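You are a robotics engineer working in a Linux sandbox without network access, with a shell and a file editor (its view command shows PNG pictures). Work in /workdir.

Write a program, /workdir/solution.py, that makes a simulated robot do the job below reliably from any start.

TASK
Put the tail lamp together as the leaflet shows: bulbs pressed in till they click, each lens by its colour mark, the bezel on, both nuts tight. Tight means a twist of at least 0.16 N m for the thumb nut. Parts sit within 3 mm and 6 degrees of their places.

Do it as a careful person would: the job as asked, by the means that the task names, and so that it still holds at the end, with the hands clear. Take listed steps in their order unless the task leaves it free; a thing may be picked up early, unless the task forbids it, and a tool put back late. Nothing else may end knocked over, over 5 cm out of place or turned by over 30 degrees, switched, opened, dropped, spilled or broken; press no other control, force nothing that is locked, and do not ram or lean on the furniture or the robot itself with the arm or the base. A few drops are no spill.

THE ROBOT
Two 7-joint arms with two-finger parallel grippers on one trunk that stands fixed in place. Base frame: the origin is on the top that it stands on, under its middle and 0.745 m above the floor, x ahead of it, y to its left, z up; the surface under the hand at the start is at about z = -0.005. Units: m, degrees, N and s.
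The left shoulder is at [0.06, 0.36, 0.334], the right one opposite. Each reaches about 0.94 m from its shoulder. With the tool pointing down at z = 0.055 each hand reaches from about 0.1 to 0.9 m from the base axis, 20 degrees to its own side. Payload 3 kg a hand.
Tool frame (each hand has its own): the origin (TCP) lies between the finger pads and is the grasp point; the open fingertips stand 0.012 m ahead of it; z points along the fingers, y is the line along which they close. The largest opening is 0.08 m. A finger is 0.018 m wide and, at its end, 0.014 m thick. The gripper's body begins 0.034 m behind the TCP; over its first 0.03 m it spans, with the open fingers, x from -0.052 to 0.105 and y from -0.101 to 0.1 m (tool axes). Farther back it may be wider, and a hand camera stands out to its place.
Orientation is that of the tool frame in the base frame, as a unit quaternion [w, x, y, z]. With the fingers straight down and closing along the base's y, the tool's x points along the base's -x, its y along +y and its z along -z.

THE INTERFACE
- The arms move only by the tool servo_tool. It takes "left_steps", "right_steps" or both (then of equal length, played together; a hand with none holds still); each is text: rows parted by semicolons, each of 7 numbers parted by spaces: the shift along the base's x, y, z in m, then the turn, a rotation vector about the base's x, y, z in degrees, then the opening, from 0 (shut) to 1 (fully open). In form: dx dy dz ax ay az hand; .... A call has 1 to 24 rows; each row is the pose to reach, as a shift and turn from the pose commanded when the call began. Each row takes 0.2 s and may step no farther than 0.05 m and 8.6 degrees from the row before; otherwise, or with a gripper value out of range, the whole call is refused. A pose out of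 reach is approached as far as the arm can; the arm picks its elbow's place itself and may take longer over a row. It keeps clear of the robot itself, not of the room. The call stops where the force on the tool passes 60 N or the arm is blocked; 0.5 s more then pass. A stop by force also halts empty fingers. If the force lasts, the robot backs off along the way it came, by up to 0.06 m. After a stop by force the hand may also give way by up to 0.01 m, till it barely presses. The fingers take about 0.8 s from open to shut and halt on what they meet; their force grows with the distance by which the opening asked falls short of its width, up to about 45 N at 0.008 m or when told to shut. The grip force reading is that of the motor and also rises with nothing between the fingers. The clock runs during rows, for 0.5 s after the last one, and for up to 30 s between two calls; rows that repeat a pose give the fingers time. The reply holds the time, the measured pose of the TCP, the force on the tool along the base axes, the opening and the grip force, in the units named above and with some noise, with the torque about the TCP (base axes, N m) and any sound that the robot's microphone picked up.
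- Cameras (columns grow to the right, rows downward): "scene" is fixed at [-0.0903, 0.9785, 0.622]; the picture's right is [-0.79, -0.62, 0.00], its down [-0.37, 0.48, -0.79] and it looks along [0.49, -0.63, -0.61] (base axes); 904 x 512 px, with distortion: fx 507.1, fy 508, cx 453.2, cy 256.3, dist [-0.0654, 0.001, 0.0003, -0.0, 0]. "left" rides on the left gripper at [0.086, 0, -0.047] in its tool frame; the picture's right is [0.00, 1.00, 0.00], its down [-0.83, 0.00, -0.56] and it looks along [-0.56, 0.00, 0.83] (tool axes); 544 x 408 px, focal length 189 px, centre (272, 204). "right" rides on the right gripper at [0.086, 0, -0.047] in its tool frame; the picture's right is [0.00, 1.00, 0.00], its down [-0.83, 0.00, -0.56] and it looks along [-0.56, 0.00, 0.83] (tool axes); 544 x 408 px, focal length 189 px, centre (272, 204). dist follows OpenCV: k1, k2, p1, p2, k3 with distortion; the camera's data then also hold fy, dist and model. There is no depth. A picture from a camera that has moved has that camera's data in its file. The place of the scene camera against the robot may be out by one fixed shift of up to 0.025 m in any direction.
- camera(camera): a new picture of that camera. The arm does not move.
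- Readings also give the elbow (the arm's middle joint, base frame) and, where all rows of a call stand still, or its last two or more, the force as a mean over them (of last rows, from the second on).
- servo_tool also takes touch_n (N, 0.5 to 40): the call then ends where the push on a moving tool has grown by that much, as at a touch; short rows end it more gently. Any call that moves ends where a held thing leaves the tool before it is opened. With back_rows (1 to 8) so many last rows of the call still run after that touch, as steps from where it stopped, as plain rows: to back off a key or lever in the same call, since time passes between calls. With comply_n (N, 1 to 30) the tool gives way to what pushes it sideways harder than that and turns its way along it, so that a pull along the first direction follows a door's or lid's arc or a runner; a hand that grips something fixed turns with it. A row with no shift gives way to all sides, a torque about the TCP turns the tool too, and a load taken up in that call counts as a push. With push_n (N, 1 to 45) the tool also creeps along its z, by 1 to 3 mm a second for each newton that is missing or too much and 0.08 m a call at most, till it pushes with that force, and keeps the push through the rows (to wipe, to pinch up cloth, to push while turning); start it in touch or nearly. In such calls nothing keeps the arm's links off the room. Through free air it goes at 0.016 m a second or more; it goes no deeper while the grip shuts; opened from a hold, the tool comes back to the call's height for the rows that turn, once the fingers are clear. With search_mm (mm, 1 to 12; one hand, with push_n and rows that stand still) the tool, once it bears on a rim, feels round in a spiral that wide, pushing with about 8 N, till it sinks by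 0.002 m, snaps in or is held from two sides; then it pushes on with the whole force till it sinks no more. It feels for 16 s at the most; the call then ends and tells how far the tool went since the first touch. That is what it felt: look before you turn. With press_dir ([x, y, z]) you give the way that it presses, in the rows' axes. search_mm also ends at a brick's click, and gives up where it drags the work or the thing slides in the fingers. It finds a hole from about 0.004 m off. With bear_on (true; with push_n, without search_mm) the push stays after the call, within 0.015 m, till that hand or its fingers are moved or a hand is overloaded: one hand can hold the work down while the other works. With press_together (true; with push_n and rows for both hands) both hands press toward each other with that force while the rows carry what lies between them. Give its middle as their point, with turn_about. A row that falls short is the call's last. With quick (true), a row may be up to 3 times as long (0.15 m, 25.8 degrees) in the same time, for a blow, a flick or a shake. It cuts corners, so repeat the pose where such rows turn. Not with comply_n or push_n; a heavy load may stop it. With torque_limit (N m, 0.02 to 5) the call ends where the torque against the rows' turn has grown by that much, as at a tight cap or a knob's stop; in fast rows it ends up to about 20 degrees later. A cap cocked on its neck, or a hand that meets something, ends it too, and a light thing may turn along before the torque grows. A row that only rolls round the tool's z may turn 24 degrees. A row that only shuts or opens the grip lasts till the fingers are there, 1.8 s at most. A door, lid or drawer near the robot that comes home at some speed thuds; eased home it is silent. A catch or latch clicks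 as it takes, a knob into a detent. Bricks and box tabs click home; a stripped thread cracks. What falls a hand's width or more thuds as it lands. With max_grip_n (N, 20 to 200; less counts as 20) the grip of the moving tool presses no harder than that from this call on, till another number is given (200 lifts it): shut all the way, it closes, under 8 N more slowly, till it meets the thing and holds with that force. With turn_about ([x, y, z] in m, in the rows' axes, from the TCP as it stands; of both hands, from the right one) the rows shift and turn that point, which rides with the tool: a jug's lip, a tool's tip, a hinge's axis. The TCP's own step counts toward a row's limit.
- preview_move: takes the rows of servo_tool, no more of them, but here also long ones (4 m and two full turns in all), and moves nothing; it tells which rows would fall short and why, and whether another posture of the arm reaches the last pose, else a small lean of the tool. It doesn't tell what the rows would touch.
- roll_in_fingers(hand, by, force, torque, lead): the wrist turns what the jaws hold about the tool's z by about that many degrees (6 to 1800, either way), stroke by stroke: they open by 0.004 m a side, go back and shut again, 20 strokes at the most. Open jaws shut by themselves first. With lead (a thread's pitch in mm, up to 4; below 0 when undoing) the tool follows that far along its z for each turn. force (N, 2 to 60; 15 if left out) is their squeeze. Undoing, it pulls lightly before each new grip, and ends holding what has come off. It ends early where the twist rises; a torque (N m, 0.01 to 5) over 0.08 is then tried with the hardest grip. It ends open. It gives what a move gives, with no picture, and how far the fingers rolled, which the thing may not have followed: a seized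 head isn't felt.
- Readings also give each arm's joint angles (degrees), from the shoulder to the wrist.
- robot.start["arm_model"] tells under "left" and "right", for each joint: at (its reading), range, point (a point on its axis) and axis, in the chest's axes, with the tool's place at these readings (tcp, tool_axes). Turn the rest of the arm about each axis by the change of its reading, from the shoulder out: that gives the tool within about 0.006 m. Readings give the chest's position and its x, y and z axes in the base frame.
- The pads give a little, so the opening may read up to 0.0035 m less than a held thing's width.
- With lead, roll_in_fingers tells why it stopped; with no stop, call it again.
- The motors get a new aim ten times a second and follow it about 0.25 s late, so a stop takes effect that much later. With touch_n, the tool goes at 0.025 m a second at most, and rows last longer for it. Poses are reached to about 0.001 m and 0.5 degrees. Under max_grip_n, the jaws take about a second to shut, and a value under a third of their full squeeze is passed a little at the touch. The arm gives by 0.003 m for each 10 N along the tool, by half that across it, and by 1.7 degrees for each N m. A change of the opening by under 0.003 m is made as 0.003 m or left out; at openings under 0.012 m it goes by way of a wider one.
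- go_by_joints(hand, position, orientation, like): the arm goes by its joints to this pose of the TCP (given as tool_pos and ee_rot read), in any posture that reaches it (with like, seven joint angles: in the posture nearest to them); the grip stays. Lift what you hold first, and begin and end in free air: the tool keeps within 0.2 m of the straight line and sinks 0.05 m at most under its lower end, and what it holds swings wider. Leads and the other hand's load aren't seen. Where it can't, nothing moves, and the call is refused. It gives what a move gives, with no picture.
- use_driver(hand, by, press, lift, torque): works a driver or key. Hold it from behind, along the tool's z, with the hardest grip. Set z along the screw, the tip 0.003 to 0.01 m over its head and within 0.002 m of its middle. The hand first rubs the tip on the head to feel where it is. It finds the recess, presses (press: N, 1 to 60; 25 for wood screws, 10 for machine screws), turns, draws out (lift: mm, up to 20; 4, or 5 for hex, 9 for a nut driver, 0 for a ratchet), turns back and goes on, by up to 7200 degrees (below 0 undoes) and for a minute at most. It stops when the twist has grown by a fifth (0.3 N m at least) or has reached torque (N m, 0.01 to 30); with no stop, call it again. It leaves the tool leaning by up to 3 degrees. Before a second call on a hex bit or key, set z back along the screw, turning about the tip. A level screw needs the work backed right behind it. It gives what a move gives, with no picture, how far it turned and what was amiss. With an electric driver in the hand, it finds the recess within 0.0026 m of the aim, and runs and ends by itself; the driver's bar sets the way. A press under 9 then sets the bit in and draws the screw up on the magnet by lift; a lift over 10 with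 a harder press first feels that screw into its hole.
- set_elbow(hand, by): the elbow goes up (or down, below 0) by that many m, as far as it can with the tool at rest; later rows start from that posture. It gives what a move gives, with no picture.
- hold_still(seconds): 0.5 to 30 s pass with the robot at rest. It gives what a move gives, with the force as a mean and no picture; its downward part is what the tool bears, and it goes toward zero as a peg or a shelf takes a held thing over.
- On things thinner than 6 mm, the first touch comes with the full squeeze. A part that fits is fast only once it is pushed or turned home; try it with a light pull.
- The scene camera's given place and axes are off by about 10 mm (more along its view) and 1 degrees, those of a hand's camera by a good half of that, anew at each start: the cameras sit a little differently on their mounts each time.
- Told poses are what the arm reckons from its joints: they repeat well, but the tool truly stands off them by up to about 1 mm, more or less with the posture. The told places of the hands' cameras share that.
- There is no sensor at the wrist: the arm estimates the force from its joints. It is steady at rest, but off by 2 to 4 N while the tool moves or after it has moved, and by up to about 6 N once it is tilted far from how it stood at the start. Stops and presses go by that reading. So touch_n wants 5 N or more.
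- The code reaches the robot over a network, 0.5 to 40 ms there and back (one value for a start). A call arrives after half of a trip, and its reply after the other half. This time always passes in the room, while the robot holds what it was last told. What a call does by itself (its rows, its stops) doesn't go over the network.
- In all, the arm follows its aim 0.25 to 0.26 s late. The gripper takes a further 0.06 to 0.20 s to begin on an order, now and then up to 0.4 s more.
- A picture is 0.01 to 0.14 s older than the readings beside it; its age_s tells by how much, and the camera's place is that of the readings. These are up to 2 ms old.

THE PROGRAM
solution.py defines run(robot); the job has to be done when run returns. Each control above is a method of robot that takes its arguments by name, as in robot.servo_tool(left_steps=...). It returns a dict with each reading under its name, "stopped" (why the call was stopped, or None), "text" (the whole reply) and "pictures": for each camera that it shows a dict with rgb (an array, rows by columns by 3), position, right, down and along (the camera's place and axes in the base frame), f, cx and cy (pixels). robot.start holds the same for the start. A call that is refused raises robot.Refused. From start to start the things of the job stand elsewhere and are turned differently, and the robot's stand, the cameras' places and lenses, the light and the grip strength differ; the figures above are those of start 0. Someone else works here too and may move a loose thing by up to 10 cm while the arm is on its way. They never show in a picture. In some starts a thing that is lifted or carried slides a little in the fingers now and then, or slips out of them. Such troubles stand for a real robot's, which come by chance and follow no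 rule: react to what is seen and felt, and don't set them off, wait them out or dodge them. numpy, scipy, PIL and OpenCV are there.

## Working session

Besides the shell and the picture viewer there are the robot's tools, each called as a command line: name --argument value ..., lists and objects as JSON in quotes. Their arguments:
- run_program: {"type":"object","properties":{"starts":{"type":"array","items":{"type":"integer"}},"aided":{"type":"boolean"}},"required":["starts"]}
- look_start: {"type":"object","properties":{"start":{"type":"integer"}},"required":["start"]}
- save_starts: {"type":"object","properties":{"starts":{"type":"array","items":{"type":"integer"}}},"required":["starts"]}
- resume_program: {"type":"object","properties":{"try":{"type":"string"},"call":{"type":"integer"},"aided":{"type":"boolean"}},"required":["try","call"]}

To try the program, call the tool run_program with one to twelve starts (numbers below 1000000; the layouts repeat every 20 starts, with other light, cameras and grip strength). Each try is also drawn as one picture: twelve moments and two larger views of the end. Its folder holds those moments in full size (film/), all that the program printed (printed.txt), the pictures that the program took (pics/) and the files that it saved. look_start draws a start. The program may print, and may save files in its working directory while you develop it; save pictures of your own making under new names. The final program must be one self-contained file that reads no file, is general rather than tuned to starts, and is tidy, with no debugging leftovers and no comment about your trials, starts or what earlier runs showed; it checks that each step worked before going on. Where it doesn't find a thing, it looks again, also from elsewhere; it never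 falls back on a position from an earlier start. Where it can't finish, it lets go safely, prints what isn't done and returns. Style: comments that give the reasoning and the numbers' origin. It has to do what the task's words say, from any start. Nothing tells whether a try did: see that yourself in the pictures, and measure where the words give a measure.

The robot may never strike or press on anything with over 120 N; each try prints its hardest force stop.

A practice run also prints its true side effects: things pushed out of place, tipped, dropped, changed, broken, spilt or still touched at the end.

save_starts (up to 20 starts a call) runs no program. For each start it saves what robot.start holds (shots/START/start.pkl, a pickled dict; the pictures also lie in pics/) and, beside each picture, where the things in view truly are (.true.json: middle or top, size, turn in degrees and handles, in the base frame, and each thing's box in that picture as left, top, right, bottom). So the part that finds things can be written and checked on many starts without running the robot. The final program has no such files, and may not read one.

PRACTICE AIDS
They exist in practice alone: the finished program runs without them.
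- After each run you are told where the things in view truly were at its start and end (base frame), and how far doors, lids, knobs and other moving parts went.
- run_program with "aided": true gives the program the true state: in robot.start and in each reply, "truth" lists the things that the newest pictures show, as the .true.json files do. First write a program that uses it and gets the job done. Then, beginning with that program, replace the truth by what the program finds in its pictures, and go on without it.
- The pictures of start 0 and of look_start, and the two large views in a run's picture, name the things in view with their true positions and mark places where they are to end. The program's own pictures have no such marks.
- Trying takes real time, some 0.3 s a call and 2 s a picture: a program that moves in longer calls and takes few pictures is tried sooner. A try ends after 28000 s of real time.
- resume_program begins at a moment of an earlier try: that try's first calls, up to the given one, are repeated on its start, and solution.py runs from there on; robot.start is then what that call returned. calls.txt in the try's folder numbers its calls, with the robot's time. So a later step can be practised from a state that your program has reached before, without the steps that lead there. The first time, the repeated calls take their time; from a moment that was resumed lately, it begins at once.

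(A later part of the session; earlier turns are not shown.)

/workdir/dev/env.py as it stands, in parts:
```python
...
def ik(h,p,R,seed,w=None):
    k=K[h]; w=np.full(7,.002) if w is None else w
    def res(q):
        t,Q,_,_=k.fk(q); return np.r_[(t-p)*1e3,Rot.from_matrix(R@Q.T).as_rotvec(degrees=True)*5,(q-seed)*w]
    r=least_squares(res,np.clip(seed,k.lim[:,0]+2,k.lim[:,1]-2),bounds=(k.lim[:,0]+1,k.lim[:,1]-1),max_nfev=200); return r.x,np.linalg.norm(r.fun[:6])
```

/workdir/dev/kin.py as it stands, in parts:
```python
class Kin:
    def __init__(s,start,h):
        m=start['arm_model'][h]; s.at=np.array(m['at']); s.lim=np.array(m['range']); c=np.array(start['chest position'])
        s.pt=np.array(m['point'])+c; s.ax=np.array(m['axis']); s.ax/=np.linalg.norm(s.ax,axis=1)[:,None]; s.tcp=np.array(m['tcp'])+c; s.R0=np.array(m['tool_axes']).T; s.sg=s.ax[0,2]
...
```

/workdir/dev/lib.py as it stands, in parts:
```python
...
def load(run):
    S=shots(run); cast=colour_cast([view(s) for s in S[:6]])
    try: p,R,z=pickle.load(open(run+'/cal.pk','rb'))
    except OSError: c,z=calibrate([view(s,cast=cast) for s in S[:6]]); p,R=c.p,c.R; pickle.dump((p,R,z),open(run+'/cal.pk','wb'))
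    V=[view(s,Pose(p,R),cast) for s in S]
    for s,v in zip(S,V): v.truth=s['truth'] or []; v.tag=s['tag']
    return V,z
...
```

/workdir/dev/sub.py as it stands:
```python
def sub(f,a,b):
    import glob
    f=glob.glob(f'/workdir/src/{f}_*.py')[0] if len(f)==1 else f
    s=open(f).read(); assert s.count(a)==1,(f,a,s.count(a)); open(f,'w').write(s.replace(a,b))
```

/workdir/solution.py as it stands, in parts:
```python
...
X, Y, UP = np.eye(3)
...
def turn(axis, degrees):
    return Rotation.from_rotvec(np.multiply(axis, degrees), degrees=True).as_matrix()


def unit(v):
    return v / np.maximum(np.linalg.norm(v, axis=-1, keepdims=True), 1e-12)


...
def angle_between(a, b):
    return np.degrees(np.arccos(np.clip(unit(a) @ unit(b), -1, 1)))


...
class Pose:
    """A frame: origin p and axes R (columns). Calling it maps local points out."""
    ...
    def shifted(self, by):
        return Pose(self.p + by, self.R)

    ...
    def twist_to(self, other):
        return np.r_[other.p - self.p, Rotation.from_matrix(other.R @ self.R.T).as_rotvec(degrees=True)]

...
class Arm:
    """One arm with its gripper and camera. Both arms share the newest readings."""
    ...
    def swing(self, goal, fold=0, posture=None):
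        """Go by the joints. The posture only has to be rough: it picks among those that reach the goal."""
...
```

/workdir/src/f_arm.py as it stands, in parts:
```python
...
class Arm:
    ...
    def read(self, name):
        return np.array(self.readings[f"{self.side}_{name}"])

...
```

View /workdir/start0/pics/000_scene.png

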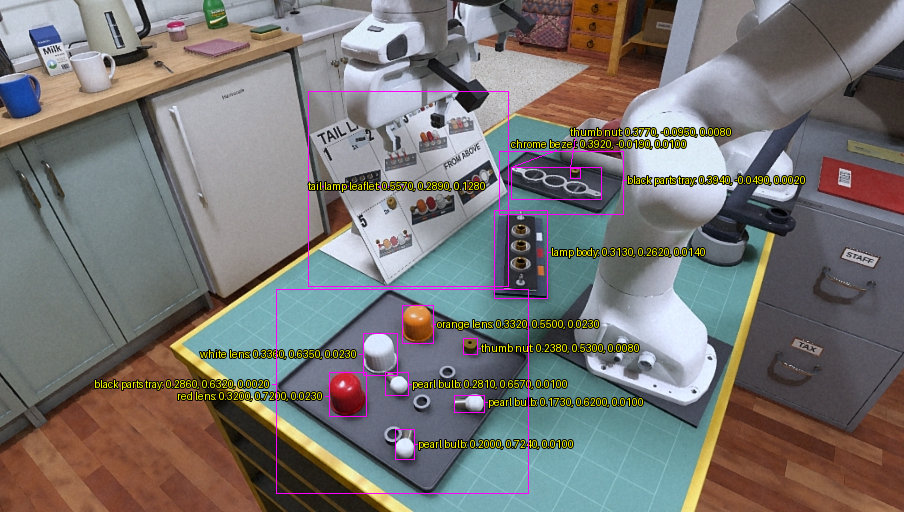

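run_program --starts '[0,1,2,3]' --aided true

```text
start 0: the program ran to its end; ended at 355 s after 214 calls; force stops 0; side effects: none; picture: runs/021_start0/film.png
truly, at the start (base frame, m): lamp body middle [0.313, 0.262, 0.014], turned -58.0 degrees; orange lens middle [0.332, 0.55, 0.023], turned -86.0 degrees; red lens middle [0.32, 0.72, 0.023], turned -86.0 degrees; white lens middle [0.336, 0.635, 0.023], turned -86.0 degrees; chrome bezel middle [0.392, -0.019, 0.01], turned 3.0 degrees; pearl bulb middle [0.2, 0.724, 0.01], turned -59.0 degrees; pearl bulb middle [0.281, 0.657, 0.01], turned -15.0 degrees; pearl bulb middle [0.173, 0.62, 0.01], turned 32.0 degrees; thumb nut middle [0.238, 0.53, 0.008], turned -86.0 degrees; thumb nut middle [0.377, -0.095, 0.008], turned -87.0 degrees; tail lamp leaflet middle [0.557, 0.289, 0.128], turned -89.0 degrees; black parts tray middle [0.394, -0.049, 0.002], turned -87.0 degrees; black parts tray middle [0.286, 0.632, 0.002], turned -86.0 degrees
truly, at the end (base frame, m): lamp body middle [0.333, 0.261, 0.014], turned -68.0 degrees; orange lens middle [0.331, 0.55, 0.023], turned -86.0 degrees; red lens middle [0.319, 0.72, 0.023], turned -86.0 degrees; white lens middle [0.335, 0.636, 0.023], turned -86.0 degrees; chrome bezel middle [0.392, -0.019, 0.01], turned 3.0 degrees; pearl bulb middle [0.201, 0.725, 0.01], turned -17.0 degrees; pearl bulb middle [0.274, 0.659, 0.02], turned -15.0 degrees; pearl bulb middle [0.176, 0.615, 0.01], turned -32.0 degrees; thumb nut middle [0.237, 0.531, 0.008], turned -86.0 degrees; thumb nut middle [0.377, -0.095, 0.008], turned -87.0 degrees; black parts tray middle [0.285, 0.632, 0.002], turned -86.0 degrees; tail lamp leaflet middle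 [0.557, 0.289, 0.128], turned -89.0 degrees; red t-shirt middle [0.32, -0.281, 0.024], its own corners (two of the hem, then the upper outer ends) [[0.343, -0.29, 0.001], [0.313, -0.278, 0.052], [0.22, -0.287, 0.0], [0.416, -0.271, 0.0]], the middle of its top edge [0.223, -0.202, 0.003], 23% lying open
calls 214 shots 40 cpu 58

start 1: the program ran to its end; ended at 324 s after 187 calls; force stops 0; side effects: none; picture: runs/021_start1/film.png
truly, at the start (base frame, m): lamp body middle [0.275, 0.348, 0.01], turned 146.0 degrees; orange lens middle [0.341, 0.556, 0.019], turned -83.0 degrees; red lens middle [0.322, 0.725, 0.019], turned -83.0 degrees; white lens middle [0.341, 0.642, 0.019], turned -83.0 degrees; chrome bezel middle [0.375, -0.016, 0.006], turned 8.0 degrees; pearl bulb middle [0.251, 0.719, 0.007], turned -129.0 degrees; pearl bulb middle [0.198, 0.668, 0.007], turned 43.0 degrees; pearl bulb middle [0.18, 0.606, 0.007], turned 54.0 degrees; thumb nut middle [0.248, 0.532, 0.004], turned -83.0 degrees; thumb nut middle [0.365, -0.093, 0.004], turned -82.0 degrees; black parts tray middle [0.379, -0.046, -0.002], turned -82.0 degrees; tail lamp leaflet middle [0.575, 0.305, 0.124], turned -81.0 degrees; black parts tray middle [0.291, 0.636, -0.002], turned -83.0 degrees; red t-shirt middle [0.364, -0.275, 0.02], its own corners (two of the hem, then the upper outer ends) [[0.387, -0.283, -0.003], [0.356, -0.272, 0.048], [0.264, -0.285, -0.004], [0.459, -0.261, -0.004]], the middle of its top edge [0.263, -0.2, -0.001], 23% lying open; shallow basket middle [0.364, -0.262, 0.016], turned 7.0 degrees
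truly, at the end (base frame, m): lamp body middle [0.316, 0.348, 0.01], turned 111.0 degrees; orange lens middle [0.341, 0.556, 0.019], turned -83.0 degrees; red lens middle [0.322, 0.725, 0.019], turned -83.0 degrees; white lens middle [0.341, 0.642, 0.019], turned -83.0 degrees; chrome bezel middle [0.375, -0.016, 0.006], turned 8.0 degrees; pearl bulb middle [0.249, 0.721, 0.007], turned -170.0 degrees; pearl bulb middle [0.195, 0.66, 0.016], turned 13.0 degrees; pearl bulb middle [0.175, 0.611, 0.007], turned 120.0 degrees; thumb nut middle [0.248, 0.532, 0.004], turned -83.0 degrees; thumb nut middle [0.365, -0.093, 0.004], turned -82.0 degrees; black parts tray middle [0.291, 0.636, -0.002], turned -83.0 degrees; tail lamp leaflet middle [0.575, 0.305, 0.124], turned -81.0 degrees
calls 187 shots 32 cpu 46

start 2: the program ran to its end; ended at 236 s after 144 calls; force stops 0; side effects: none; picture: runs/021_start2/film.png
truly, at the start (base frame, m): lamp body middle [0.316, 0.247, 0.015], turned 159.0 degrees; orange lens middle [0.334, 0.466, 0.023], turned -84.0 degrees; red lens middle [0.315, 0.635, 0.023], turned -84.0 degrees; white lens middle [0.334, 0.552, 0.023], turned -84.0 degrees; chrome bezel middle [0.329, -0.051, 0.011], turned 4.0 degrees; pearl bulb middle [0.246, 0.649, 0.011], turned -70.0 degrees; pearl bulb middle [0.28, 0.548, 0.011], turned -22.0 degrees; pearl bulb middle [0.217, 0.517, 0.011], turned -157.0 degrees; thumb nut middle [0.241, 0.443, 0.009], turned -84.0 degrees; thumb nut middle [0.315, -0.127, 0.009], turned -86.0 degrees; black parts tray middle [0.285, 0.546, 0.003], turned -84.0 degrees; tail lamp leaflet middle [0.571, 0.201, 0.128], turned -84.0 degrees; black parts tray middle [0.332,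 -0.081, 0.003], turned -86.0 degrees
truly, at the end (base frame, m): lamp body middle [0.335, 0.246, 0.015], turned 114.0 degrees; orange lens middle [0.334, 0.466, 0.023], turned -84.0 degrees; red lens middle [0.315, 0.635, 0.023], turned -84.0 degrees; white lens middle [0.334, 0.552, 0.023], turned -84.0 degrees; chrome bezel middle [0.329, -0.051, 0.011], turned 4.0 degrees; pearl bulb middle [0.246, 0.649, 0.011], turned -69.0 degrees; pearl bulb middle [0.28, 0.547, 0.011], turned -21.0 degrees; pearl bulb middle [0.217, 0.517, 0.011], turned -157.0 degrees; thumb nut middle [0.241, 0.443, 0.009], turned -84.0 degrees; thumb nut middle [0.315, -0.127, 0.009], turned -86.0 degrees; black parts tray middle [0.285, 0.546, 0.003], turned -84.0 degrees; red t-shirt middle [0.369, -0.33, 0.024], its own corners (two of the hem, then the upper outer ends) [[0.392, -0.338, 0.001], [0.361, -0.327, 0.052], [0.269, -0.34, 0.001], [0.464, -0.316, 0.001]], the middle of its top edge [0.268, -0.255, 0.003], 23% lying open; shallow basket middle [0.369, -0.317, 0.021], turned 7.0 degrees
calls 144 shots 29 cpu 47

start 3: the program ran to its end; ended at 230 s after 140 calls; force stops 0; side effects: none; picture: runs/021_start3/film.png
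truly, at the start (base frame, m): lamp body middle [0.35, 0.276, 0.017], turned -81.0 degrees; orange lens middle [0.34, 0.477, 0.026], turned -83.0 degrees; red lens middle [0.319, 0.646, 0.026], turned -83.0 degrees; white lens middle [0.34, 0.563, 0.026], turned -83.0 degrees; chrome bezel middle [0.437, -0.078, 0.013], turned 4.0 degrees; pearl bulb middle [0.168, 0.634, 0.014], turned -37.0 degrees; pearl bulb middle [0.177, 0.571, 0.014], turned -118.0 degrees; pearl bulb middle [0.215, 0.495, 0.014], turned 132.0 degrees; thumb nut middle [0.267, 0.453, 0.011], turned -163.0 degrees; thumb nut middle [0.422, -0.154, 0.011], turned -86.0 degrees; tail lamp leaflet middle [0.582, 0.24, 0.131], turned -83.0 degrees; black parts tray middle [0.439, -0.108, 0.005], turned -86.0 degrees; black parts tray middle [0.29, 0.556, 0.005], turned -83.0 degrees
truly, at the end (base frame, m): lamp body middle [0.35, 0.276, 0.017], turned -81.0 degrees; orange lens middle [0.341, 0.477, 0.026], turned -83.0 degrees; red lens middle [0.319, 0.646, 0.026], turned -83.0 degrees; white lens middle [0.34, 0.562, 0.026], turned -83.0 degrees; chrome bezel middle [0.437, -0.078, 0.013], turned 4.0 degrees; pearl bulb middle [0.167, 0.632, 0.014], turned -78.0 degrees; pearl bulb middle [0.178, 0.569, 0.014], turned -79.0 degrees; pearl bulb middle [0.22, 0.499, 0.014], turned 66.0 degrees; thumb nut middle [0.267, 0.452, 0.011], turned -163.0 degrees; thumb nut middle [0.422, -0.154, 0.011], turned -86.0 degrees; black parts tray middle [0.29, 0.556, 0.005], turned -83.0 degrees; red t-shirt middle [0.373, -0.354, 0.027], its own corners (two of the hem, then the upper outer ends) [[0.396, -0.362, 0.004], [0.366, -0.351, 0.055], [0.274, -0.365, 0.003], [0.468, -0.339, 0.003]], the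 middle of its top edge [0.272, -0.28, 0.006], 23% lying open; shallow basket middle [0.373, -0.34, 0.023], turned 7.0 degrees
calls 140 shots 24 cpu 36
```

```bash
cd /workdir; for s in 0 1 2 3; do echo "--- $s"; grep -E "Setback|grasp|move|filled|held|Error|REFUSED" runs/021_start$s/log.txt | cut -c1-160; done
```

```text
--- 0
  move body [  0.02   0.     0.     0.    -0.   -10.  ]
  grasp 6.5 0.0 False [  0.272 -21.361 143.416]
  grasp 4.4 0.0 False [  0.367  54.389 -70.037]
  held 0.88 [0.8 0.3 3.3] [55.9  0.4]
#75 REFUSED go_by_joints positi=[0.247, 0.173, 0.12] like=[15.0, 10.0, 35.0, 148.0, 160.0, -25.0, -37.431] it found no way there; nothing moved
Setback: go_by_joints was refused: it found no way there; nothing moved.
#94 REFUSED go_by_joints positi=[0.244, 0.169, 0.12] like=[16.0, 10.0, 35.0, 148.0, 160.0, -25.0, -37.307] it found no way there; nothing moved
Setback: go_by_joints was refused: it found no way there; nothing moved.
  filled 0.46 0.1 [ 0.2 -0.1 -0.3] 0.1
Setback: there is no bulb in the socket.
  filled 0.37 0.16 [-0.   0.1 -0.3] 0.1
  grasp 6.6 0.0 False [  0.368  54.201 -44.201]
#163 REFUSED go_by_joints positi=[0.215, 0.575, 0.12] like=[-84.175, 10.0, 35.0, 148.0, 160.0, -25.0, -37.281] it found no way there; nothing moved
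Setback: go_by_joints was refused: it found no way there; nothing moved.
  filled 0.44 0.13 [3.6 1.3 0.2] 0.1
  grasp 3.2 1.2 False [  0.273  65.996 -25.022]
#204 REFUSED go_by_joints positi=[0.196, 0.666, 0.125] like=[-66.061, 10.0, 0.0, 148.0, 0.0, 35.0, -45.0] it found no way there; nothing moved
Setback: go_by_joints was refused: it found no way there; nothing moved.
--- 1
  move body [  0.04   0.     0.    -0.    -0.   -35.  ]
  grasp 6.6 0.0 False [  0.215  -3.033 149.21 ]
  grasp 5.9 0.0 False [  0.331  66.385 -24.846]
#62 REFUSED go_by_joints positi=[0.194, 0.667, 0.125] like=[-66.381, 10.0, 0.0, 148.0, 0.0, 35.0, -45.0] it found no way there; nothing moved
Setback: go_by_joints was refused: it found no way there; nothing moved.
#64 REFUSED go_by_joints positi=[0.194, 0.667, 0.125] like=[-66.381, 10.0, 0.0, 148.0, 0.0, 35.0, -45.0] it found no way there; nothing moved
Setback: go_by_joints was refused: it found no way there; nothing moved.
  filled 0.49 0.06 [-1.9  2.2 -0. ] 0.2
Setback: there is no bulb in the socket.
  filled 0.4 0.09 [-0.5  3.5  0.1] 0.2
  grasp 6.5 0.0 False [  0.329  65.563 -27.32 ]
  held 0.89 [0.1 0.2 4.1] [56.  -0.6]
#151 REFUSED go_by_joints positi=[0.247, 0.173, 0.12] like=[15.0, 10.0, 35.0, 148.0, 160.0, -25.0, -35.483] it found no way there; nothing moved
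Setback: go_by_joints was refused: it found no way there; nothing moved.
  filled 0.46 0.09 [ 0.   2.4 -0. ] 0.1
Setback: there is no bulb in the socket.
--- 2
  move body [  0.02   0.     0.     0.     0.   -45.  ]
  grasp 6.5 0.0 False [   0.281  -23.728 -177.481]
  grasp 2.1 1.9 False [  0.292  42.215 -95.647]
#60 REFUSED go_by_joints positi=[0.297, 0.597, 0.125] like=[-45.0, 10.0, 0.0, 148.0, 0.0, 35.0, -45.0] it found no way there; nothing moved
Setback: go_by_joints was refused: it found no way there; nothing moved.
#62 REFUSED go_by_joints positi=[0.297, 0.597, 0.125] like=[-45.0, 10.0, 0.0, 148.0, 0.0, 35.0, -45.0] it found no way there; nothing moved
Setback: go_by_joints was refused: it found no way there; nothing moved.
  filled 0.59 0.22 [ 1.1  2.2 -0.1] 0.1
Setback: there is no bulb in the socket.
  filled 0.58 0.14 [-0.6  1.9  0. ] 0.2
Setback: there is no bulb in the socket.
  filled 0.5 0.08 [-0.9 -0.1 -0. ] 0.2
Setback: there is no bulb in the socket.
--- 3
  grasp 6.5 0.0 False [  0.248  61.021 179.408]
#38 REFUSED go_by_joints positi=[0.222, 0.653, 0.125] like=[-61.031, 10.0, 0.0, 148.0, 0.0, 35.0, -45.0] it found no way there; nothing moved
Setback: go_by_joints was refused: it found no way there; nothing moved.
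#40 REFUSED go_by_joints positi=[0.222, 0.653, 0.125] like=[-61.031, 10.0, 0.0, 148.0, 0.0, 35.0, -45.0] it found no way there; nothing moved
Setback: go_by_joints was refused: it found no way there; nothing moved.
  filled 0.48 0.14 [ 3.6 -1.   0. ] 0.1
  grasp 6.5 0.0 False [  0.248  60.317 177.416]
#84 REFUSED go_by_joints positi=[0.226, 0.651, 0.125] like=[-60.38, 10.0, 0.0, 148.0, 0.0, 35.0, -45.0] it found no way there; nothing moved
Setback: go_by_joints was refused: it found no way there; nothing moved.
#86 REFUSED go_by_joints positi=[0.226, 0.651, 0.125] like=[-60.38, 10.0, 0.0, 148.0, 0.0, 35.0, -45.0] it found no way there; nothing moved
Setback: go_by_joints was refused: it found no way there; nothing moved.
  filled 0.43 0.12 [ 3.4 -2.5 -0.1] 0.0
  grasp 6.5 0.0 False [  0.247  60.311 176.862]
#130 REFUSED go_by_joints positi=[0.226, 0.651, 0.125] like=[-60.345, 10.0, 0.0, 148.0, 0.0, 35.0, -45.0] it found no way there; nothing moved
Setback: go_by_joints was refused: it found no way there; nothing moved.
```

```bash
cd /workdir && for s in 0 1 2 3; do grep -E "go_by" runs/021_start$s/log.txt | grep -v "0.24\] like\|0.32\] like" | sed -e 's/ -> .* q\[/ q[/' -e 's/ like=\[[^]]*\]//' -e 's/ it found.*//' | head -9 | cut -c1-120; echo; done; cat dev/env.py | head -60
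```

```text
#23 t40.5 go_by l positi=[0.23 0.157 0.12] q[96 9 -51 150 -165 -26 -54]  
#24 t42.0 go_by l positi=[0.307 0.263 0.12] q[69 9 -53 150 -163 -26 -57]  
#45 t70.2 go_by l positi=[0.215 0.575 0.12] q[-6 9 -53 150 -163 -26 -68]  
#46 t74.6 go_by l positi=[0.255 0.632 0.125] q[-37 -10 -20 168 -9 22 -61]  
#62 t99.0 go_by r positi=[0.36 -0.035 0.222] q[32 13 -12 157 113 100 -79]  
#74 t119.4 go_by l positi=[0.297 0.123 0.18] q[44 -21 1 167 1 34 -46]  
#75 REFUSED go_by_joints positi=[0.247, 0.173, 0.12]
Setback: go_by_joints was refused:
#94 REFUSED go_by_joints positi=[0.244, 0.169, 0.12]

#23 t42.5 go_by l positi=[0.23 0.157 0.12] q[97 9 -51 150 -165 -26 -49]  
#24 t44.7 go_by l positi=[0.325 0.346 0.12] q[51 10 -54 150 -162 -26 -53]  
#45 t72.3 go_by l positi=[0.165 0.603 0.12] q[-19 9 -53 150 -163 -26 -87]  
#46 t76.7 go_by l positi=[0.193 0.667 0.125] q[-52 -10 -16 168 -8 22 -40]  
#47 t81.4 go_by l positi=[0.165 0.603 0.12] q[-115 10 54 149 162 -26 -184]  
#62 REFUSED go_by_joints positi=[0.194, 0.667, 0.125]
Setback: go_by_joints was refused:
#64 REFUSED go_by_joints positi=[0.194, 0.667, 0.125]
Setback: go_by_joints was refused:

#23 t41.6 go_by l positi=[0.23 0.157 0.12] q[96 9 -50 150 -165 -26 -16]  
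#24 t43.1 go_by l positi=[0.303 0.253 0.12] q[71 9 -53 150 -163 -26 -18]  
#45 t72.5 go_by l positi=[0.257 0.537 0.12] q[5 9 -52 150 -164 -26 68]  
#59 t89.7 go_by l positi=[0.247 0.547 0.12] q[2 9 -53 150 -163 -26 64]  
#60 REFUSED go_by_joints positi=[0.297, 0.597, 0.125]
Setback: go_by_joints was refused:
#62 REFUSED go_by_joints positi=[0.297, 0.597, 0.125]
Setback: go_by_joints was refused:
#69 t103.6 go_by l positi=[0.247 0.547 0.12] q[2 9 -52 150 -163 -26 64]  

#23 t41.3 go_by l positi=[0.223 0.653 0.125] q[-61 -9 0 168 0 22 80]  
#24 t45.9 go_by l positi=[0.189 0.592 0.12] q[-15 9 -52 150 -164 -26 -20]  
#38 REFUSED go_by_joints positi=[0.222, 0.653, 0.125]
Setback: go_by_joints was refused:
#40 REFUSED go_by_joints positi=[0.222, 0.653, 0.125]
Setback: go_by_joints was refused:
#47 t78.2 go_by l positi=[0.222 0.653 0.125] q[-51 -10 -12 168 -5 21 -41]  
#48 t79.5 go_by l positi=[0.297 0.597 0.125] q[-29 -10 -18 168 -9 22 -39]  
#69 t115.6 go_by l positi=[0.226 0.651 0.125] q[-61 -10 1 168 1 21 71]  

import pickle,sys
exec(open('dev/base0.py').read()); exec(open('dev/kin.py').read())
from scipy.optimize import least_squares
np.set_printoptions(suppress=True,precision=3,linewidth=200)
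st=pickle.load(open('shots/0/start.pkl','rb')); K={h:Kin(st,h) for h in('left','right')}
def ik(h,p,R,seed,w=None):
    k=K[h]; w=np.full(7,.002) if w is None else w
    def res(q):
        t,Q,_,_=k.fk(q); return np.r_[(t-p)*1e3,Rot.from_matrix(R@Q.T).as_rotvec(degrees=True)*5,(q-seed)*w]
    r=least_squares(res,np.clip(seed,k.lim[:,0]+2,k.lim[:,1]-2),bounds=(k.lim[:,0]+1,k.lim[:,1]-1),max_nfev=200); return r.x,np.linalg.norm(r.fun[:6])
```

```bash
cd /workdir && cat > dev/t.py <<'E'
exec(open('dev/env.py').read())
k=K['left']; print(k.lim.T)
def down(yaw): return Rot.from_euler('yz',[180,yaw],degrees=True).as_matrix()
for r,z in((.335,.125),(.31,.12)):
    p=np.array([.06+r,.36,z]); q=np.array([0,-10,0,168,0,22,-0.]); prev=None
    for d in range(0,181,20):
        w=np.full(7,.002); w[6]=1; s=q.copy(); s[6]=-d; s[2]=0.25*d; w[2]=.01
        q,e=ik('left',p,down(0),s,w); dev=''
        print(r,d,q.round(),round(e,2))
E
python3 dev/t.py; grep -l "like=.*160" runs/*/log.txt
```

```text
[[-164.  -99. -164.    6. -164.  -33. -209.]
 [ 164.   99.  164.  174.  164.  179.  119.]]
0.335 0 [  0.  -9.  -0. 168.  -0.  21.  -0.] 0.0
0.335 20 [-47. -14.  55. 167.  29.  24. -20.] 0.01
0.335 40 [-68. -32.  81. 163.  59.  38. -40.] 0.0
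0.335 60 [-73. -89.  90. 160.  90.  89. -53.] 1.92
0.335 80 [-74. -89.  90. 160.  90.  89. -55.] 7.29
0.335 100 [-75. -88.  90. 160.  90.  89. -57.] 12.66
0.335 120 [-75. -87.  90. 160.  90.  89. -58.] 18.04
0.335 140 [-76. -87.  90. 160.  90.  89. -60.] 23.43
0.335 160 [-77. -86.  90. 160.  90.  88. -61.] 28.84
0.335 180 [-78. -85.  90. 160.  90.  88. -63.] 34.27
0.31 0 [  0. -12.  -0. 172.  -0.  20.  -0.] 0.0
0.31 20 [-37. -15.  46. 171.  30.  23. -20.] 0.01
0.31 40 [-61. -31.  77. 168.  60.  36. -40.] 0.0
0.31 60 [-68. -86.  91. 165.  90.  86. -53.] 2.11
0.31 80 [-69. -85.  91. 165.  90.  86. -55.] 7.71
0.31 100 [-70. -85.  91. 164.  90.  86. -57.] 13.3
0.31 120 [-71. -84.  91. 164.  90.  85. -58.] 18.91
0.31 140 [-72. -83.  91. 164.  90.  85. -60.] 24.53
0.31 160 [-73. -82.  90. 164.  90.  84. -62.] 30.18
0.31 180 [-74. -81.  90. 165.  90.  83. -63.] 35.89
runs/014_start100/log.txt
runs/014_start101/log.txt
runs/014_start102/log.txt
runs/014_start103/log.txt
runs/014_start104/log.txt
runs/014_start106/log.txt
runs/014_start107/log.txt
runs/014_start108/log.txt
runs/014_start109/log.txt
runs/021_start0/log.txt
runs/021_start1/log.txt
runs/021_start2/log.txt
runs/021_start3/log.txt
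```

```bash
cd /workdir && cat dev/kin.py; python3 -c "
import pickle;s=pickle.load(open('shots/0/start.pkl','rb'));m=s['arm_model']['left'];print({k:(v if k!='joints' else v[:1]) for k,v in m.items()})"; cat > dev/x.py <<'E'

MODEL = MODELTEXT
def fk(q):
    m = MODEL
    pose = Pose(m["tcp"], np.transpose(m["tool_axes"]))
    for joint, angle in list(zip(m["joints"], q))[::-1]:
        R = turn(unit(np.array(joint["axis"])), angle - joint["at"])
        pose = Pose(joint["point"] - R @ joint["point"], R) * pose
    return pose.shifted([0, 0, 0.3339])

def run(robot):
    a = Arm(robot, "left", dict(robot.start)); a.opening = 0
    A = a.read('joint angles'); PA = a.pose
    print(A, PA.twist_to(fk(A)).round(3))
    B = np.array([-61, -9, 0, 168, 0, 22, -45.])
    def go(q, n):
        q0 = a.read('joint angles')
        for i in range(1, n + 1):
            qi = q0 + (q - q0) * i / n; P = fk(qi)
            try: a.swing(P, posture=list(qi))
            except Setback as e: print(n, i, 'refused'); return False
            print(n, i, P.p.round(3), round(angle_between(P.axis, -UP)), qi.round(), a.read('joint angles').round(), a.readings['time_s'], a.gap)
        return True
    for goal in (B, A):
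        for n in (1, 2, 3, 4, 6):
            if go(goal, n): break
E
python3 - <<'E'
import pickle,glob
s=pickle.load(open('/workdir/shots/0/start.pkl','rb'))
src=''.join(open(f).read() for f in sorted(glob.glob('/workdir/src/[a-f]_*.py')))
open('/workdir/solution.py','w').write(src+open('/workdir/dev/x.py').read().replace('MODELTEXT',repr(s['arm_model']['left'])))
E
```

```text
class Kin:
    def __init__(s,start,h):
        m=start['arm_model'][h]; s.at=np.array(m['at']); s.lim=np.array(m['range']); c=np.array(start['chest position'])
        s.pt=np.array(m['point'])+c; s.ax=np.array(m['axis']); s.ax/=np.linalg.norm(s.ax,axis=1)[:,None]; s.tcp=np.array(m['tcp'])+c; s.R0=np.array(m['tool_axes']).T; s.sg=s.ax[0,2]
    def fk(s,q):
        R=np.eye(3); t=np.zeros(3); P=[];A=[]
        Rs=Rot.from_rotvec(s.ax*np.radians(np.array(q)-s.at)[:,None]).as_matrix()
        for i in range(7):
            P.append(R@s.pt[i]+t); A.append(R@s.ax[i]); t=t+R@(s.pt[i]-Rs[i]@s.pt[i]); R=R@Rs[i]
        return R@s.tcp+t,R@s.R0,np.array(P),np.array(A)
    def ik(s,p,R,q=None,q3=0):
        if q is None:
            az=np.degrees(np.arctan2(p[1]-s.pt[0,1],p[0]-s.pt[0,0])); best=None
            for q7 in (-150,-45,60):
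                r=s.ik(p,R,np.array([s.sg*az,10,q3,130,0,40,q7]))
                if best is None or r[1]<best[1]: best=r
            return best
        q=np.array(q,float)
        for i in range(80):
            t,Q,P,A=s.fk(q); e=np.r_[p-t,.3*Rot.from_matrix(R@Q.T).as_rotvec()]
            if np.linalg.norm(e)<1e-5: break
            J=np.c_[np.cross(A,t-P),.3*A].T; J[:,2]=0
            d=np.degrees(J.T@np.linalg.solve(J@J.T+1e-4*np.eye(6),e)); q=np.clip(q+d/max(1,abs(d).max()/20),s.lim[:,0]+3,s.lim[:,1]-3)
        return q,np.linalg.norm(e)
{'at': [-27.25, -41.39, 0.34, 155.17, 0.25, 66.2, -27.15], 'range': [[-164.0, 164.0], [-99.0, 99.0], [-164.0, 164.0], [6.0, 174.0], [-164.0, 164.0], [-33.0, 179.0], [-209.0, 119.0]], 'point': [[0.06, 0.36, 0.0], [0.06, 0.36, 0.0], [-0.1257, 0.2643, 0.2371], [-0.0705, 0.2922, 0.2917], [0.2721, 0.4671, 0.2123], [0.2721, 0.4671, 0.2123], [0.3505, 0.5072, 0.1053]], 'axis': [[0.0, 0.0, -1.0], [-0.4579, 0.889, 0.0], [0.5878, 0.3027, -0.7503], [-0.4539, 0.891, 0.0039], [-0.8146, -0.4168, 0.4033], [-0.4555, 0.8902, -0.0001], [-0.0003, 0.0, 1.0]], 'slides': [False, False, False, False, False, False, False], 'tcp': [0.3505, 0.5072, 0.0053], 'tool_axes': [[-1.0, 0.0008, -0.0003], [0.0008, 1.0, 0.0], [0.0003, 0.0, -1.0]]}
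```

resume_program --try "runs/021_start3" --call 37

```text
start 3: the program crashed; ended at 62 s after 0 calls; force stops 0; side effects: lamp bulb1 is still touched; picture: runs/022_start3/film.png
truly, at the start (base frame, m): lamp body middle [0.35, 0.276, 0.017], turned -81.0 degrees; orange lens middle [0.34, 0.477, 0.026], turned -83.0 degrees; red lens middle [0.319, 0.646, 0.026], turned -83.0 degrees; white lens middle [0.34, 0.563, 0.026], turned -83.0 degrees; chrome bezel middle [0.437, -0.078, 0.013], turned 4.0 degrees; pearl bulb middle [0.168, 0.634, 0.014], turned -37.0 degrees; pearl bulb middle [0.177, 0.571, 0.014], turned -118.0 degrees; pearl bulb middle [0.215, 0.495, 0.014], turned 132.0 degrees; thumb nut middle [0.267, 0.453, 0.011], turned -163.0 degrees; thumb nut middle [0.422, -0.154, 0.011], turned -86.0 degrees; tail lamp leaflet middle [0.582, 0.24, 0.131], turned -83.0 degrees; black parts tray middle [0.439, -0.108, 0.005], turned -86.0 degrees; black parts tray middle [0.29, 0.556, 0.005], turned -83.0 degrees
truly, at the end (base frame, m): lamp body middle [0.35, 0.276, 0.017], turned -81.0 degrees; orange lens middle [0.34, 0.477, 0.026], turned -83.0 degrees; red lens middle [0.319, 0.646, 0.026], turned -83.0 degrees; white lens middle [0.34, 0.563, 0.026], turned -83.0 degrees; chrome bezel middle [0.437, -0.078, 0.013], turned 4.0 degrees; pearl bulb middle [0.167, 0.632, 0.014], turned -78.0 degrees; pearl bulb middle [0.185, 0.586, 0.116], turned -120.0 degrees; pearl bulb middle [0.22, 0.499, 0.014], turned 66.0 degrees; thumb nut middle [0.267, 0.453, 0.011], turned -163.0 degrees; thumb nut middle [0.422, -0.154, 0.011], turned -86.0 degrees; black parts tray middle [0.29, 0.556, 0.005], turned -83.0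 degrees; plug caps box middle [0.193, 0.604, -0.129], turned -86.0 degrees; grommets box middle [0.13, 0.597, -0.13], turned -82.0 degrees; toy coupe box middle [0.259, 0.614, -0.127], turned -81.0 degrees; picking tray middle [0.201, 0.56, -0.142], turned -83.0 degrees; red t-shirt middle [0.373, -0.354, 0.027], its own corners (two of the hem, then the upper outer ends) [[0.396, -0.362, 0.004], [0.366, -0.351, 0.055], [0.274, -0.365, 0.003], [0.468, -0.339, 0.003]], the middle of its top edge [0.272, -0.28, 0.006], 23% lying open
Traceback (most recent call last):
  File "solution.py", line 789, in run
    print(A, PA.twist_to(fk(A)).round(3))
                         ~~^^^
  File "solution.py", line 781, in fk
    for joint, angle in list(zip(m["joints"], q))[::-1]:
                                 ~^^^^^^^^^^
KeyError: 'joints'
```

```bash
cd /workdir && python3 - <<'E'
exec(open('dev/sub.py').read())
sub('dev/x.py','''    for joint, angle in list(zip(m["joints"], q))[::-1]:
        R = turn(unit(np.array(joint["axis"])), angle - joint["at"])
        pose = Pose(joint["point"] - R @ joint["point"], R) * pose
''','''    for point, axis, angle in list(zip(m["point"], m["axis"], np.subtract(q, m["at"])))[::-1]:
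        R = turn(axis, angle)
        pose = Pose(point - R @ point, R) * pose
''')
sub('dev/x.py','''            print(n, i, P.p.round(3), round(angle_between(P.axis, -UP)), qi.round(), a.read('joint angles').round(), a.readings['time_s'], a.gap)''','''            print(n, i, P.p.round(2), round(angle_between(P.axis, -UP)), np.int32(qi), abs(a.read('joint angles')-qi).max().round(), a.readings['time_s'])''')
sub('dev/x.py','for goal in (B, A):','for goal in (B, np.array([-115,10,54,149,162,-26,-150.]), B+[0,0,0,0,0,0,120], A, B+[0,0,0,0,0,0,-140]):')
import pickle,glob
s=pickle.load(open('/workdir/shots/0/start.pkl','rb'))
src=''.join(open(f).read() for f in sorted(glob.glob('/workdir/src/[a-f]_*.py')))
open('/workdir/solution.py','w').write(src+open('/workdir/dev/x.py').read().replace('MODELTEXT',repr(s['arm_model']['left'])))
exec(open('solution.py').read()); print(fk([-15,9,-52,150,-164,-26,-20]).p)
E
```

```text
[0.181425   0.5896935  0.11896141]
```

resume_program --try "runs/021_start3" --call 37

```text
start 3: the program ran to its end; ended at 101 s after 39 calls; force stops 0; side effects: lamp bulb1 is still touched; picture: runs/023_start3/film.png
truly, at the start (base frame, m): lamp body middle [0.35, 0.276, 0.017], turned -81.0 degrees; orange lens middle [0.34, 0.477, 0.026], turned -83.0 degrees; red lens middle [0.319, 0.646, 0.026], turned -83.0 degrees; white lens middle [0.34, 0.563, 0.026], turned -83.0 degrees; chrome bezel middle [0.437, -0.078, 0.013], turned 4.0 degrees; pearl bulb middle [0.168, 0.634, 0.014], turned -37.0 degrees; pearl bulb middle [0.177, 0.571, 0.014], turned -118.0 degrees; pearl bulb middle [0.215, 0.495, 0.014], turned 132.0 degrees; thumb nut middle [0.267, 0.453, 0.011], turned -163.0 degrees; thumb nut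 middle [0.422, -0.154, 0.011], turned -86.0 degrees; tail lamp leaflet middle [0.582, 0.24, 0.131], turned -83.0 degrees; black parts tray middle [0.439, -0.108, 0.005], turned -86.0 degrees; black parts tray middle [0.29, 0.556, 0.005], turned -83.0 degrees
truly, at the end (base frame, m): lamp body middle [0.35, 0.276, 0.017], turned -81.0 degrees; orange lens middle [0.34, 0.477, 0.026], turned -83.0 degrees; red lens middle [0.319, 0.646, 0.026], turned -83.0 degrees; white lens middle [0.34, 0.563, 0.026], turned -83.0 degrees; chrome bezel middle [0.437, -0.078, 0.013], turned 4.0 degrees; pearl bulb middle [0.167, 0.632, 0.014], turned -78.0 degrees; pearl bulb middle [0.216, 0.643, 0.117], turned -117.0 degrees; pearl bulb middle [0.22, 0.499, 0.014], turned 66.0 degrees; thumb nut middle [0.267, 0.453, 0.011], turned -163.0 degrees; thumb nut middle [0.422, -0.154, 0.011], turned -86.0 degrees; black parts tray middle [0.29, 0.556, 0.005], turned -83.0 degrees; toy coupe box middle [0.259, 0.614, -0.127], turned -81.0 degrees; plug caps box middle [0.193, 0.604, -0.129], turned -86.0 degrees; grommets box middle [0.13, 0.597, -0.13], turned -82.0 degrees; picking tray middle [0.201, 0.56, -0.142], turned -83.0 degrees; red t-shirt middle [0.373, -0.354, 0.027], its own corners (two of the hem, then the upper outer ends) [[0.396, -0.362, 0.004], [0.366, -0.351, 0.055], [0.274, -0.365, 0.003], [0.468, -0.339, 0.003]], the middle of its top edge [0.272, -0.28, 0.006], 23% lying open
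[  -2.    12.1  -66.7  150.5 -154.6  -26.9  -30.8] [ 0.     0.    -0.     0.037  0.07  -0.122]
1 1 refused
2 1 refused
3 1 [0.3  0.64 0.12] 19 [ -21    5  -44  156 -103  -10  -35] 1.0 64.0
3 2 refused
4 1 [0.31 0.67 0.13] 20 [-30   1 -33 159 -77  -2 -37] 2.0 65.3
4 2 [0.28 0.69 0.13] 17 [-40  -1 -22 162 -51   5 -40] 13.0 66.6
4 3 [0.25 0.68 0.13] 9 [-50  -5 -11 165 -25  13 -42] 1.0 68.0
4 4 [0.22 0.65 0.12] 1 [-61  -9   0 168   0  22 -45] 0.0 69.4
1 1 refused
2 1 [0.17 0.74 0.14] 21 [-88   0  27 158  80  -2 -97] 11.0 72.1
2 2 refused
3 1 [0.13 0.72 0.13] 20 [ -89    3   28  155  109   -9 -116] 5.0 73.3
3 2 [0.13 0.67 0.11] 13 [-102    6   41  152  135  -17 -133] 1.0 74.8
3 3 [0.17 0.61 0.12] 0 [-115   10   54  149  162  -26 -150] 2.0 76.1
1 1 refused
2 1 refused
3 1 refused
4 1 [0.13 0.7  0.12] 17 [-100    4   38  153  122  -13  -95] 6.0 78.2
4 2 refused
6 1 [0.14 0.73 0.13] 21 [-89   2  27 155 106  -7 -71] 5.0 79.5
6 2 [0.16 0.75 0.14] 22 [-83   0  21 157  84  -1 -42] 1.0 80.9
6 3 [0.19 0.74 0.14] 20 [-77  -2  16 160  63   4 -12] 7.0 82.3
6 4 [0.21 0.72 0.14] 15 [-72  -4  10 162  42  10  16] 1.0 83.7
6 5 [0.23 0.69 0.13] 8 [-66  -6   5 165  21  16  45] 1.0 85.1
6 6 [0.22 0.65 0.12] 1 [-61  -9   0 168   0  22  75] 1.0 86.5
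1 1 refused
2 1 [0.31 0.67 0.13] 20 [-31   1 -33 159 -77  -2  21] 10.0 89.2
2 2 refused
3 1 [0.3  0.63 0.12] 18 [ -28    5  -37  156 -104  -10    5] 4.0 90.6
3 2 [0.26 0.6  0.11] 12 [ -15    8  -52  153 -129  -18  -12] 1.0 91.9
3 3 [0.19 0.59 0.12] 0 [  -2   12  -66  150 -154  -26  -30] 1.0 93.2
1 1 refused
2 1 refused
3 1 [0.3  0.64 0.12] 19 [ -21    5  -45  156 -102  -10  -82] 3.0 95.3
3 2 refused
4 1 [0.31 0.67 0.13] 20 [ -33    1  -31  158  -78   -2 -106] 3.0 96.6
4 2 [0.28 0.69 0.13] 17 [ -42   -1  -21  161  -52    5 -132] 13.0 97.9
4 3 [0.25 0.68 0.13] 9 [ -51   -5  -10  164  -26   13 -158] 2.0 99.3
4 4 [0.22 0.65 0.12] 1 [ -61   -9    0  168    0   22 -185] 3.0 100.6
```

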